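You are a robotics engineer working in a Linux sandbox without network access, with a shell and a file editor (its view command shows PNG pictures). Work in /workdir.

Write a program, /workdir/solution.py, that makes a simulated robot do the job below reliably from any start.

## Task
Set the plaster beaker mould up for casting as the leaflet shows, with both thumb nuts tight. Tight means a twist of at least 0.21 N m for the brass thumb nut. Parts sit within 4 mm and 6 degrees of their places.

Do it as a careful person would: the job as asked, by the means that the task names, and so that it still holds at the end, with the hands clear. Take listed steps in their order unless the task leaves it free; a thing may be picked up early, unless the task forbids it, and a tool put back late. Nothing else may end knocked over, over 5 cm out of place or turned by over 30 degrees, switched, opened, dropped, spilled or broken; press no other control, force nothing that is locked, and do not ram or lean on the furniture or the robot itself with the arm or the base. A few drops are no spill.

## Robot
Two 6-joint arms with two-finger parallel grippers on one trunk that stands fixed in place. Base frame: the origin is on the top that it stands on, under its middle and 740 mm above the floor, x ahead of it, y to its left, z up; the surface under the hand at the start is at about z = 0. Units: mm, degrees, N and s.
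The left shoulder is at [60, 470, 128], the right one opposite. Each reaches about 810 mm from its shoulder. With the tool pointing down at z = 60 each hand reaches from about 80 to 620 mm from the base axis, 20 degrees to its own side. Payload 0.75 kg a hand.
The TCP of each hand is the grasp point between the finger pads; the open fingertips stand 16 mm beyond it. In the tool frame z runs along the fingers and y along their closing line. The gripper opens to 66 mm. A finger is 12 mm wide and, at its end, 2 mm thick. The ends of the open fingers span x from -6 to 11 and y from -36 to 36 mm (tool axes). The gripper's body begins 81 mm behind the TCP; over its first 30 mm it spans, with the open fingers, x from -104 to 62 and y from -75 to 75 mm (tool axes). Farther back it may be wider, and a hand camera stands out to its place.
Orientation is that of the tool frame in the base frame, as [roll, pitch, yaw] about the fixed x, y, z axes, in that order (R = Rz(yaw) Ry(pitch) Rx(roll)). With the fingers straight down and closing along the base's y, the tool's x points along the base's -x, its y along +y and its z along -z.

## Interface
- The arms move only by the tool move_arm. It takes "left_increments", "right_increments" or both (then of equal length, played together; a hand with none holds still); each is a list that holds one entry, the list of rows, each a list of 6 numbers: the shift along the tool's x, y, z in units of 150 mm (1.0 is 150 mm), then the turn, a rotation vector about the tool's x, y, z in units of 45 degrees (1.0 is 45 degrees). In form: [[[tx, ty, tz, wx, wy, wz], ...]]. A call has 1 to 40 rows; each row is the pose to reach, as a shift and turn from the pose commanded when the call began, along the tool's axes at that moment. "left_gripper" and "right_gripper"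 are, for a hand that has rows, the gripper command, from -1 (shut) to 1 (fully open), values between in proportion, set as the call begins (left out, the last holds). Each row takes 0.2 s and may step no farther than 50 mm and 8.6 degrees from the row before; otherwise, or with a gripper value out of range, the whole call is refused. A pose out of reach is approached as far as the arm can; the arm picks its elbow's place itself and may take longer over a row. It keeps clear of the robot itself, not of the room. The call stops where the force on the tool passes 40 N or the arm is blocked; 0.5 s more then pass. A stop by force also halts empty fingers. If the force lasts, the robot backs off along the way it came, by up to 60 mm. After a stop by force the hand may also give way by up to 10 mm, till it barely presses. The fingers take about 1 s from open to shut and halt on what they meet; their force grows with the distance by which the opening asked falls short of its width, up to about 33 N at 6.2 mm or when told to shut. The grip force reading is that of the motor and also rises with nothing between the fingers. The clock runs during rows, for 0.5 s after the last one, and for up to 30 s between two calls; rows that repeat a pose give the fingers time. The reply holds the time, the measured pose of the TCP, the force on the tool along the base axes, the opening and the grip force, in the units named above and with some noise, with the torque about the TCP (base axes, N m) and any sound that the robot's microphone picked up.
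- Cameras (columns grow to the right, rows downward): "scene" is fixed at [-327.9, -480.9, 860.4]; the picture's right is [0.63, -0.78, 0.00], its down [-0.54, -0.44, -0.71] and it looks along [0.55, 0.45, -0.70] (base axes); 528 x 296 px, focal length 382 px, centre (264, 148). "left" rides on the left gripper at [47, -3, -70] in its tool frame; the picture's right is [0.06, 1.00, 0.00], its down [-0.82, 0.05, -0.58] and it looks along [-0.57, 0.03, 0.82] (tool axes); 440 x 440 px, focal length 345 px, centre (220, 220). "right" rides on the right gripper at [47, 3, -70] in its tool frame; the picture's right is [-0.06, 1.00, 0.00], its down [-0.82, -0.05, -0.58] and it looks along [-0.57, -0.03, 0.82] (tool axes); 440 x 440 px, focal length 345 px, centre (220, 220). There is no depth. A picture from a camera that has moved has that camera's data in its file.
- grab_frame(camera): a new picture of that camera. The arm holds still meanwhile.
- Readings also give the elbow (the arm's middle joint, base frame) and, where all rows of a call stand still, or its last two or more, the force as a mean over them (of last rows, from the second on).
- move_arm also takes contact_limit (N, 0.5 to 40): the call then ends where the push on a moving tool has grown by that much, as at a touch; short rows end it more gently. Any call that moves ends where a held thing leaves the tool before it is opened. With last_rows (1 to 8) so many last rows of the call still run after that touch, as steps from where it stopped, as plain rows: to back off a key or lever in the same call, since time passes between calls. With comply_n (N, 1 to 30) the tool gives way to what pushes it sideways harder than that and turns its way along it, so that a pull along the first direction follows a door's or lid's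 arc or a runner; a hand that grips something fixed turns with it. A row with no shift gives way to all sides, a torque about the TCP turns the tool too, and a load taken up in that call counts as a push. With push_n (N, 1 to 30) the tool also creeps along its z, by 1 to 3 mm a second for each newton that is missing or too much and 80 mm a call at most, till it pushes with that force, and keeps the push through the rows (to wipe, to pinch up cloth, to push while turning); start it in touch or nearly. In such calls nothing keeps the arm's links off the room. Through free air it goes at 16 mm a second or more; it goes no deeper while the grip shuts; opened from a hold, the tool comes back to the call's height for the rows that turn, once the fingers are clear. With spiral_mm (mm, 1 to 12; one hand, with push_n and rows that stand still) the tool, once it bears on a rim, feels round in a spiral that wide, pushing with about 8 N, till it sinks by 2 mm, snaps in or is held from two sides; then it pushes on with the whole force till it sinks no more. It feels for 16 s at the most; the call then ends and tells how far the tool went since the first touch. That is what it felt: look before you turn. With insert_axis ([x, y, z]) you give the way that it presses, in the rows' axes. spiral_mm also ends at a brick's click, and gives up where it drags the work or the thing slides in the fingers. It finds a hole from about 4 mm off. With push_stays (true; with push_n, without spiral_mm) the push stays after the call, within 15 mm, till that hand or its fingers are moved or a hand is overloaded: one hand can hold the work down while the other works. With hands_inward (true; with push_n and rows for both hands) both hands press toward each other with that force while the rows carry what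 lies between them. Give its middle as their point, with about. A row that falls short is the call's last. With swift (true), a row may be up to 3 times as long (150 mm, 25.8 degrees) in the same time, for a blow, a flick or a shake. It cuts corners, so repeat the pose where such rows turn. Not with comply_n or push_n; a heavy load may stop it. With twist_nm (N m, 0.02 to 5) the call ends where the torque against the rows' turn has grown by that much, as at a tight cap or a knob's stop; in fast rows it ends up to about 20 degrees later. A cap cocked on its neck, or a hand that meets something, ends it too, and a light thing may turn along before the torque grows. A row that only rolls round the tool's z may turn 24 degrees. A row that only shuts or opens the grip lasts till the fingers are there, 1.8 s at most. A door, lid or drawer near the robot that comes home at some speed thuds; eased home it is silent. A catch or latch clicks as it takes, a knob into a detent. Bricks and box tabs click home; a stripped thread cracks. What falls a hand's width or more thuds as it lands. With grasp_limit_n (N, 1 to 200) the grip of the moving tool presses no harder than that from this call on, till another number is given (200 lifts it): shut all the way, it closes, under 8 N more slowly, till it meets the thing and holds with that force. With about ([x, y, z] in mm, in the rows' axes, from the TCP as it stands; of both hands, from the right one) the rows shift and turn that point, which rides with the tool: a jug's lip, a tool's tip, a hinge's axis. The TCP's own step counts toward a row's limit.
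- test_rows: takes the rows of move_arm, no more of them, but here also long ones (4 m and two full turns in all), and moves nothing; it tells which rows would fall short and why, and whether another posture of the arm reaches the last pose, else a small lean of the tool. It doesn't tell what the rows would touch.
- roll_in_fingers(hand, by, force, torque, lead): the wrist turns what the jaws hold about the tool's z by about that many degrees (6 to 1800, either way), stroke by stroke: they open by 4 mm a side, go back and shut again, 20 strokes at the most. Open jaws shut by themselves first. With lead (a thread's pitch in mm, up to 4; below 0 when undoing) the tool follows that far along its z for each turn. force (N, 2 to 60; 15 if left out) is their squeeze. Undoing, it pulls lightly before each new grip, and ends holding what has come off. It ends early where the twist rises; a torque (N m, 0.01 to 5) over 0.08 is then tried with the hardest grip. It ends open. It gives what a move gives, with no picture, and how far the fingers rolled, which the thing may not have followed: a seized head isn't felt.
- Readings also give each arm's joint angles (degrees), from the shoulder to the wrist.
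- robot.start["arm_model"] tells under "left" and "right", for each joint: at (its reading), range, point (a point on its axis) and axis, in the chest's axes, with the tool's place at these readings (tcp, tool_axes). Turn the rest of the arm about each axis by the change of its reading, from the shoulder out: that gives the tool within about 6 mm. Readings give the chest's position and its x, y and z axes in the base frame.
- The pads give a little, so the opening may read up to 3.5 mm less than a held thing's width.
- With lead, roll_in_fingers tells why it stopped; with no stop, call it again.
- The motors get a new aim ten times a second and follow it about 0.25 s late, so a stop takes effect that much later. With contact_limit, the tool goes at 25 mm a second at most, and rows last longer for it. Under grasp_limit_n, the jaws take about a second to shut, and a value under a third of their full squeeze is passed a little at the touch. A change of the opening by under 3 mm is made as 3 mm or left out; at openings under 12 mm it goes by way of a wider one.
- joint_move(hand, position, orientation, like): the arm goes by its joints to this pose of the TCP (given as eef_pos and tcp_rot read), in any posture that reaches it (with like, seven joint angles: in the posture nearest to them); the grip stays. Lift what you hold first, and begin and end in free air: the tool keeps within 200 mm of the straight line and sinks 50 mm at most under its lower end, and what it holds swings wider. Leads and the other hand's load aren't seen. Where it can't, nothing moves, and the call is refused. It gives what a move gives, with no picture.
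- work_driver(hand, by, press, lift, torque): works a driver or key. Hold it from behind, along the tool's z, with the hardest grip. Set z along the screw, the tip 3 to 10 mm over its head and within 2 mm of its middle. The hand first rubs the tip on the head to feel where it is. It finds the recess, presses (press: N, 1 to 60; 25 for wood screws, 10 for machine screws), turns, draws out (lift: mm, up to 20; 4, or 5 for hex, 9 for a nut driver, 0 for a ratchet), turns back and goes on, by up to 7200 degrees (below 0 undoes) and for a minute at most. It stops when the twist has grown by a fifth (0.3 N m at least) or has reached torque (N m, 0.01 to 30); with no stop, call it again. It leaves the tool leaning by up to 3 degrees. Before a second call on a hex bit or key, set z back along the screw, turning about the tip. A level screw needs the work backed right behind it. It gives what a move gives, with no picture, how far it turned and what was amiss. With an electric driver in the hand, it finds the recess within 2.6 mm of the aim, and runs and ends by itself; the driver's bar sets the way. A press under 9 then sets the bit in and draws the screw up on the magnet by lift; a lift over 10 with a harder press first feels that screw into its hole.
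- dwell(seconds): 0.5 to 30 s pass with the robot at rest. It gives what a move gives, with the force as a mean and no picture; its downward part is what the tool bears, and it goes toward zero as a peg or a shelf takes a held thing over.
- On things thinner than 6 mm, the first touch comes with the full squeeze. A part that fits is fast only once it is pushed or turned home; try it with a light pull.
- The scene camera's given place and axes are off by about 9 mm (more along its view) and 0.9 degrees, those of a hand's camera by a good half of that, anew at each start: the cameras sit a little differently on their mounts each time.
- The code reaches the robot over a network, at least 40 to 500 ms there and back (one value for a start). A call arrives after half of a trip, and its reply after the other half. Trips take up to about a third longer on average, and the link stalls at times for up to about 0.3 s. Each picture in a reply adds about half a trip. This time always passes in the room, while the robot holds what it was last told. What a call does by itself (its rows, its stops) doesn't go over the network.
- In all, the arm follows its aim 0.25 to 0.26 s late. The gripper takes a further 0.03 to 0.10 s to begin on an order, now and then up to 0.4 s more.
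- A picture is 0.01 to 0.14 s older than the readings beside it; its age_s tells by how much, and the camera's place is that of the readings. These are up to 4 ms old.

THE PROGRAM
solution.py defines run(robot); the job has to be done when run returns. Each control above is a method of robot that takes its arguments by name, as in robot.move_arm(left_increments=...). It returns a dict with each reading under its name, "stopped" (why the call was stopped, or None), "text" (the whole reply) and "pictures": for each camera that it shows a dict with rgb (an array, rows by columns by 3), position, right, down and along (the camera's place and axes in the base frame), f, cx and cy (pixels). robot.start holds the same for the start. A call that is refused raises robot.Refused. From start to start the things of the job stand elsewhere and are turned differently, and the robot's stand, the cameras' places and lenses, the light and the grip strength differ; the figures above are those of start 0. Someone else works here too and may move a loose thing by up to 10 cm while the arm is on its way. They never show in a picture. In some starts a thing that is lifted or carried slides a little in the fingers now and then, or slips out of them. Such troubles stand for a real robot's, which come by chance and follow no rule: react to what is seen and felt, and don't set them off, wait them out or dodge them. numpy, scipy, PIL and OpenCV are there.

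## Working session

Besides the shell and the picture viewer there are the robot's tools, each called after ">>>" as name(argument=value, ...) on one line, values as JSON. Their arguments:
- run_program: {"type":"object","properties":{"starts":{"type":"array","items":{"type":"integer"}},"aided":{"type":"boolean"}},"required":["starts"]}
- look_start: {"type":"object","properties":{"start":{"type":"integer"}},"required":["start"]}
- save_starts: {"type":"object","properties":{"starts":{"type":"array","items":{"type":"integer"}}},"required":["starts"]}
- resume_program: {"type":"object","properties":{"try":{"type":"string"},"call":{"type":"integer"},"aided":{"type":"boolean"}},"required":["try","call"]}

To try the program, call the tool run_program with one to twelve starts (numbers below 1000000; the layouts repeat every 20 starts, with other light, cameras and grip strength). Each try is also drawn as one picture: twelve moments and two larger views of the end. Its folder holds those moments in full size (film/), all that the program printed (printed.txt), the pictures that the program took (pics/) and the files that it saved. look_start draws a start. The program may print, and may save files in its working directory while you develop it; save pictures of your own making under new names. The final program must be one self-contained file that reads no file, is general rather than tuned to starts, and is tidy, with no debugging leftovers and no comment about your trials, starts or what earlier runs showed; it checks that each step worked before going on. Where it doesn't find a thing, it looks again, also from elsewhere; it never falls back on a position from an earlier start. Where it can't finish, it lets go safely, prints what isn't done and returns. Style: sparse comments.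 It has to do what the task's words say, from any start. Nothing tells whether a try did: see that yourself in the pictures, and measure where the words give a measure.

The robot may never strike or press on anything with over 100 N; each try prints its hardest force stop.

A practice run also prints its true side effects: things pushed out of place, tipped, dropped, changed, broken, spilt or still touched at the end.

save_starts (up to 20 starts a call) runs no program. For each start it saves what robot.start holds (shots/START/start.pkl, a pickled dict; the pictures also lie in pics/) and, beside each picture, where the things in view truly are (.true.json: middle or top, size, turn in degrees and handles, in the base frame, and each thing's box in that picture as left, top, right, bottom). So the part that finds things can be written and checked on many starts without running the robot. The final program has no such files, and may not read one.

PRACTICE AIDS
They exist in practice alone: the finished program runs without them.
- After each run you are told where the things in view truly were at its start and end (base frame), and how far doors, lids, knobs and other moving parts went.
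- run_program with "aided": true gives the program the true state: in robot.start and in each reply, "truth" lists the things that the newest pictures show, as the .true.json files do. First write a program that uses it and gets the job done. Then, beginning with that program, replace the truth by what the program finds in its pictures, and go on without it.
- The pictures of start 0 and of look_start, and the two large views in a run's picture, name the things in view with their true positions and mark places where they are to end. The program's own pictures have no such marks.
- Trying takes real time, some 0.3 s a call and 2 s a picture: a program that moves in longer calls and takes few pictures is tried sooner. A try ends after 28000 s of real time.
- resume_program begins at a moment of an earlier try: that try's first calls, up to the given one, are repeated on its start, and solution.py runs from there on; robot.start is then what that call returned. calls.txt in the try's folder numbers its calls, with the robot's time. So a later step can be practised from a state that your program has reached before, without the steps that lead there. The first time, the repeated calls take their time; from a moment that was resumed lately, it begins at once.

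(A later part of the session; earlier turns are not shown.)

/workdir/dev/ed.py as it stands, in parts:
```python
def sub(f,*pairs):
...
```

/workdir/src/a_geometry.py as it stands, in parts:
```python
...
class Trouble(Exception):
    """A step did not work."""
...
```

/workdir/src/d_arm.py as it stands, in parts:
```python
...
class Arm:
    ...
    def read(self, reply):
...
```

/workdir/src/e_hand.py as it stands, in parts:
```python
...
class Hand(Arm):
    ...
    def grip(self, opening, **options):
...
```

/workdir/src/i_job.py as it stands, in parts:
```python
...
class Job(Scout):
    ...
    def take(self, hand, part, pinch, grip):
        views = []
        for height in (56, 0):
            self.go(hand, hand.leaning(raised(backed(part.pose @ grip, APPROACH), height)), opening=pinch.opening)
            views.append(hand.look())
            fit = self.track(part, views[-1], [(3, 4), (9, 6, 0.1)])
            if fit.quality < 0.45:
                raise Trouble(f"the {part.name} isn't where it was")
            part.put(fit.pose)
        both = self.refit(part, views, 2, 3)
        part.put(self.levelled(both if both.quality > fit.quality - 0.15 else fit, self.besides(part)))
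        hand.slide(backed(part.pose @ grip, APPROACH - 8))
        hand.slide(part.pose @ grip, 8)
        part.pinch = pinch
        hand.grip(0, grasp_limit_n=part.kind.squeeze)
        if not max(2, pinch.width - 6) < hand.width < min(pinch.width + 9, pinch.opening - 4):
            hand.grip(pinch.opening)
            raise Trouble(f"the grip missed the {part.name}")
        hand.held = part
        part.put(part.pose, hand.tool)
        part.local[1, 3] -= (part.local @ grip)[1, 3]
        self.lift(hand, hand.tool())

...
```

```bash
cd /workdir; cat src/h_eyes.py; cat dev/build.sh; cat dev/tail.py; cat dev/ed.py
```

```text
# ---------------------------------------------------------------- looking

REST = (0, 200, 300, -18)
SURVEY = [(35, 200, 300, -18), (70, 200, 300, -18), (70, 380, 290, -10), (48, 380, 290, -10), (25, 350, 290, -14)]
GOOD_FIT = 0.52


def upright(T, about):
    """The pose T, turned about that point of it till its z is up."""
    centre, axis = pose(point(T, about)), unit(np.cross(T[:3, 2], UP))
    return centre @ pose(turn=axis * tilt(T)) @ inv(centre) @ T


def leaflets(views):
    return [Thing(LEAFLET, where) for _, where in candidates(LEAFLET, views, spin(1, 27), range(-20, 21, 2), 1)]


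class Scout(Room):
    """Moves the cameras about and keeps the room's picture up to date."""

    def __init__(self, hands):
        super().__init__(hands)
        self.calibration = Calibration(hands)
        self.base = Thing(BASE, self.calibration.base(), self.calibration.base)

    def go(self, hand, q, **options):
        self.park(hand.other)
        self.travel(hand, q, **options)

    def park(self, hand):
        if abs(hand.joints - hand.posture(*REST)).max() > 10:
            self.travel(hand, hand.posture(*REST))

    def travel(self, hand, q, opening=None):
        """Goes by a free way. The fingers take the opening once they are up."""
        up, across, down = self.route(hand, q)
        if len(up) and opening is not None and abs(opening - hand.width) > 3:
            hand.swing(up)
            up = []
        if not hand.aim_known:
            hand.swing(up, across, opening=opening)
            hand.take_aim()
            up, across = [], across[-1:]
        hand.swing(up, across, down, opening=opening)

    def view_of(self, hand, target, distances, worth):
        """Looks at the target from the free place that is worth most, by its camera pose and joints."""
        lean, sway, roll, distance = np.array(list(product(range(-20, 50, 5), range(-30, 31, 10),
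                                                           range(-135, 136, 45), distances))).T
        T = hand.bearing(target) @ spin(1, -lean) @ spin(0, sway) @ DOWN @ spin(2, roll)
        cameras = T @ hand.mount()
        T[:, :3, 3] = target - cameras[:, :3, 3] - distance[:, None] * (cameras[:, :3, :3] @ (0, -0.12, 0.99))
        q = hand.solve(T)
        q = q[hand.reaches(q, 3)]
        for k in np.argsort(-worth(hand.camera(q), q))[:300]:
            if self.arm_gap(hand, q[k]) > 35:
                self.go(hand, q[k], opening=WIDEST)
                return [hand.look()]
        return []

    def another_view(self, hand, thing, target, distance, views):
        """Looks at a thing's place from near by, where nothing is in the way, and unlike the views so far."""
        spots = target + 0.2 * thing.shape.size * spin(2, np.arange(0, 360, 90))[:, :3, 0]

        def worth(cameras, q):
            eyes = cameras[:, :3, 3]
            value = -norm((q - hand.joints) * (1, 1, 1, 1, 1, 0.3), axis=1) - 150 * step(unit(eyes - target)[:, 2], 0.7, 0)
            for view in views:
                value -= 150 * step(unit(eyes - target) @ unit(view.camera[:3, 3] - target), 0.6, 1)
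            for other, spot in product(self.besides(thing), spots):
                back = inv(other.pose)
                value -= 25 * other.shape.hides(apply(back, eyes), point(back, spot))
            return value

        return self.view_of(hand, target, distance * np.array([1, 1.15, 1.3]), worth)

    def views_round(self, thing, target, distance, count):
        views = []
        for hand in sorted(count * self.hands, key=lambda hand: norm(hand.shoulder - target)):
            views += self.another_view(hand, thing, target, distance, views) if len(views) < count else []
        return views

    def bench_views(self, thing):
        return [view for side, (x, y) in product(SIDES, [(200, 330), (430, 330), (430, 90), (200, 90)])
                for view in self.views_round(thing, np.array([x, y * side, 30.0]), 300, 1)]

    def overview(self, shift=0):
        views = []
        for hand in self.hands:
            self.park(hand.other)
            self.park(hand)
            for bearing, *place in SURVEY:
                hand.swing([hand.posture(bearing + shift, *place)])
                views.append(hand.look())
            hand.swing([hand.posture(*REST)])
        return views

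    def survey(self):
        for hand in self.hands:
            rest = hand.posture(*REST)
            hand.swing([np.r_[hand.joints[0], rest[1:5], hand.joints[5]]], [rest])
            hand.take_aim()
        views = []
        for shift in (0, 8, -8):
            views += self.overview(shift)
            try:
                for hand in self.hands:
                    self.calibration.see_fingers([view for view in views if view.arm is hand])
                self.find_base(views)
                return views
            except Trouble as trouble:
                failure = trouble
        raise failure

    def find_base(self, views):
        found = candidates(PLATE, views, pose(BOARD_TOP * UP), range(0, 180, 4), 1)
        if not found:
            raise Trouble("the base is not in sight")
        self.calibration.x[-3:] = *found[0][1][:2, 3], heading(found[0][1])
        self.things = [self.base] + leaflets(views)
        close = []
        for hand, (roll, lean) in product(self.hands, [(-135, 25), (-45, 10), (45, 10), (135, 25)]):
            for view in self.view_of(hand, point(self.base.pose, 48 * UP), (300, 330, 360), lambda _, q: -abs(
                    q[:, 5] - roll) - abs(180 - q[:, [1, 2, 4]].sum(1) - lean) - 0.4 * abs(q[:, 3])):
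                close.append((view, self.calibration.see_base(view)))
        for view in [view for view, fit in close if not fit] + views:
            self.calibration.see_base(view)
        if {view.arm for view, fit in close if fit} != set(self.hands):
            raise Trouble("the base doesn't show clearly")
        views += [view for view, _ in close]
        self.things = [self.base] + leaflets(views)
        self.level += list(apply(self.base.pose, 0.6 * PLATE.inner)[:, :2])

    def find_label(self, views):
        """Turns the base's frame so that the label is on its -y side."""
        faces = np.array([[(x, 69.8 * side, z) for x in range(-40, 41, 5) for z in (8, 12)] for side in SIDES])

        def size(cameras, side):
            eye = point(inv(self.base.pose) @ cameras, (0, 0, 0)) - (0, 70 * side, 10)
            return 7000 * side * eye[..., 1] / norm(eye, axis=-1) ** 2

        for attempt in range(5):
            vote = 0
            for view, (side, face) in product(views, zip(SIDES, faces)):
                camera, spots = view.camera, apply(self.base.pose, face)
                at = view.index(view.pixels(apply(inv(camera), spots)))
                shown = view.free[at]
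                for thing in self.besides(self.base):
                    shown &= ~thing.shape.hides(apply(inv(thing.pose), spots), point(inv(thing.pose), camera[:3, 3]), -3)
                vote += side * max(0, size(camera, side) - 5) * (shown * (2 * view.colour("blue", at) - 1)).mean()
            if abs(vote) > 1.5:
                self.calibration.x[-1] += 180 * (vote < 0)
                return
            side = SIDES[(self.base.pose[0, 1] < 0) ^ (attempt // 2 % 2)]
            target = point(self.base.pose, (0, 70 * side, 10))
            hand = sorted(self.hands, key=lambda h: -size(pose(h.shoulder), side))[attempt % 2]
            views += self.view_of(hand, target, (220, 270, 320), lambda cameras, _: size(cameras, side))
        raise Trouble("the base's label doesn't show")

    def levelled(self, fit, others):
        """The fitted pose, or the level one next to it if that suits as well."""
        if tilt(fit.pose) > 25:
            return fit.pose
        level = Fit(fit.shape, [view for view, _, _ in fit.views], upright(fit.pose, fit.shape.hi * UP),
                    [3, 3, 3, 0.2, 0.2, fit.doubt[5, 5] ** 0.5], others).adjust()
        return level.pose if level.quality > fit.quality - 0.04 else fit.pose

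    def find_parts(self, views, parts):
        order = [FOOT, HALF, COLLAR, BAR, HOOP, FUNNEL, NUT]
        self.things += parts
        for part in sorted(parts, key=lambda part: order.index(part.shape)):
            for fit in search(part.shape, views, self.besides(), part.kind.turns)[:1]:
                if fit.quality > GOOD_FIT:
                    part.found(self.levelled(fit, self.besides()))
            for fit in search(RING, views, self.besides(), [0])[:1] if part.shape is FUNNEL else []:
                if fit.quality > GOOD_FIT and len(fit.views) > 1:
                    self.things.append(Thing(RING, self.levelled(fit, self.besides())))
        self.level += [thing.middle[:2] for thing in self.besides() if tilt(thing.pose) < 2 and thing.pose[2, 3] > 8]

    def relocate(self, part):
        """Finds a lost part, looking where it was and then all over the bench."""
        def hunt(views):
            return search(part.shape, views, self.besides(), part.kind.turns, True) if views else []

        views, tried = self.views_round(part, part.middle, 270, 2) if part.middle[2] > -100 else [], []
        for attempt in range(5):
            views += self.bench_views(part) if attempt == 1 else []
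            places = [point(fit.pose, part.shape.middle) for fit in hunt(views) if fit.quality > 0.35]
            for place in [place for place in places if all(norm(place - other) > 40 for other in tried)][:1]:
                close = self.views_round(part, place, 130 + 0.55 * part.shape.size, 3)
                fits = [fit for fit in hunt(close) if fit.quality > GOOD_FIT and len(fit.views) > 1]
                if fits:
                    fit = max(fits, key=lambda fit: fit.evidence)
                    _log("hunt %.2f/%d" % (fit.quality, len(fit.views)), fit=fit)
                    return part.found(self.levelled(fit, self.besides()))
                views, tried = views + close, tried + [place]
        raise Trouble(f"the {part.name} is not in sight")

    def check_base(self):
        """Looks at the base, and for it if it has gone from its place. Returns the views."""
        for _ in range(3):
            self.calibration.loosen(1, 0.5)
            views = self.views_round(self.base, point(self.base.pose, 80 * UP), 270, 2)
            if any([self.calibration.see_base(view, self.besides(self.base)) for view in views]):
                return views
            for _, T in candidates(PLATE, self.overview(), pose(BOARD_TOP * UP), range(0, 180, 4), 1):
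                self.calibration.x[-3:] += *(T - self.base.pose)[:2, 3], (heading(inv(self.base.pose) @ T) + 90) % 180 - 90
                self.calibration.loosen(15, 6)
        raise Trouble("the base is not in sight")

    def refit(self, part, views, shift, turn, guesses=(), ways=()):
        """The part's best fit near its known pose or near one of the guesses. Ways are further likely nudges."""
        doubt = np.diag([shift] * 3 + [turn, turn, turn if len(part.kind.turns) > 1 else 0.01]) ** 2
        doubt, fits = doubt + sum(np.outer(way, way) for way in ways), []
        for guess, seed in product([part.pose, *guesses], range(3)):
            fit = Fit(part.shape, views, guess, doubt, self.besides(part))
            fits.append(fit.explore(seed=seed).adjust() if seed else fit.adjust((8, 5, 3, 2)))
        return max(fits, key=lambda fit: fit.quality - 0.005 * fit.x @ inv(doubt) @ fit.x)

    def track(self, part, view, spans, ways=()):
        """The part's fit within the first span of shift and turn, or within a wider one if that gains enough."""
        fit = self.refit(part, [view], *spans[0])
        for shift, turn, gain in spans[1:]:
            if fit.quality < 1 - 2.5 * gain:
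                wider = self.refit(part, [view], shift, turn, ways=ways)
                fit = wider if wider.quality > fit.quality + gain else fit
        return fit


cd /workdir; if [ $# -gt 0 ]; then cat src/*.py "$@" > solution.py; else cat src/*.py | grep -v '^ *_log(' > solution.py; fi; python3 -m py_compile solution.py

import pickle as _pk, time as _tm, traceback as _tb
_L=[];_F=[]
class _Rec:
    def __init__(s,robot):
        s._r=robot;s.start=robot.start;s.Refused=robot.Refused;_L.append(('start',{},s._slim(robot.start)))
    def _slim(s,r):
        r=dict(r)
        if r.get('pictures'): r['pictures']={k:{a:b for a,b in p.items() if a!='rgb'} for k,p in r['pictures'].items()}
        return r
    def __getattr__(s,name):
        f=getattr(s._r,name)
        def g(**kw):
            import sys;fr=sys._getframe(1);who=[]
            while fr and fr.f_code.co_name!='run': who.append(fr.f_code.co_name);fr=fr.f_back
            try: r=f(**kw)
            except s.Refused as e:
                _L.append((name,kw,str(e)));raise
            _L.append((name,kw,dict(s._slim(r),who=who)));return r
        return g
def _wrap(cls,name,after):
    f=getattr(cls,name)
    def w(*a,**k):
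        r=f(*a,**k);after(r,*a);return r
    setattr(cls,name,w)
def _sn(shape): return next(k for k,v in globals().items() if v is shape)
def _fit(tag,f):
    if f is None: _F.append(dict(tag=tag,n=len(_L)-1,shape=None));return
    _F.append(dict(tag=tag,n=len(_L)-1,shape=_sn(f.shape),pose=f.pose,guess=f.guess,q=f.quality,support=f.support,count=f.count,x=f.x,doubt=f.doubt,cal=_J[0].calibration.x.copy(),caldoubt=_J[0].calibration.doubt.copy(),level=_J[0].level,
        balance=[h.balance for h in _J[0].hands],things=[(_sn(t.shape),t.pose) for t in _J[0].things],views=[(v.n,v.width) for v,b,s in f.views]))
def _who():
    import sys;n=sys._getframe(3).f_code.co_name;return sys._getframe(4).f_code.co_name if n=="track" else n
_J=[]
_wrap(View,'__init__',lambda r,s,*a:setattr(s,'n',len(_L)-1))
_wrap(Scout,'__init__',lambda r,s,*a:_J.append(s))
_wrap(Scout,'refit',lambda r,*a:_fit(_who(),r))
_wrap(Calibration,'see_base',lambda r,*a:_fit('base',r))
_T=[];_S=Counter()
def _log(*a,loud=0,fit=None):
    t=' '.join(map(str,a));_T.append('%d %s'%(len(_L)-1,t));_S[t.split()[0]]+=1
    if fit:_fit(t.split()[0],fit)
    if t.startswith('DONE'):print('%s@%d p%d l%d s%d|'%(t[5:9],len(_L),_S['plan'],_S['low'],_S['saw']),end='');_S.clear()
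    if loud:print('<%d %s>'%(len(_L)-1,t),end='')
def _why():
    t=str(__import__("sys").exc_info()[1]);return '!','slip' if 'left the tool' in t else t[:70]
_run=run
def run(robot):
    try: _run(_Rec(robot))
    except Exception: print(*[f"{f.name}:{f.lineno}" for f in _tb.extract_tb(__import__("sys").exc_info()[2])][2:],_tb.format_exc().strip().split("\n")[-1][:200])
    finally: open('log.txt','w').write('\n'.join(_T)+'\n');_pk.dump(_L,open('trace.pkl','wb'));_pk.dump(_F,open('fits.pkl','wb'))
def sub(f,*pairs):
    f='/workdir/src/'+[n for n in __import__('os').listdir('/workdir/src') if n.startswith(f+'_')][0] if len(f)==1 else f
    s=open(f).read()
    for a,b in zip(pairs[::2],pairs[1::2]):
        if isinstance(a,tuple):
            i=s.index(a[0]);j=s.index(a[1],i+1) if a[1] else len(s);s=s[:i]+b+s[j:];continue
        assert s.count(a)==1,(f,a,s.count(a));s=s.replace(a,b)
    open(f,'w').write(s)
```

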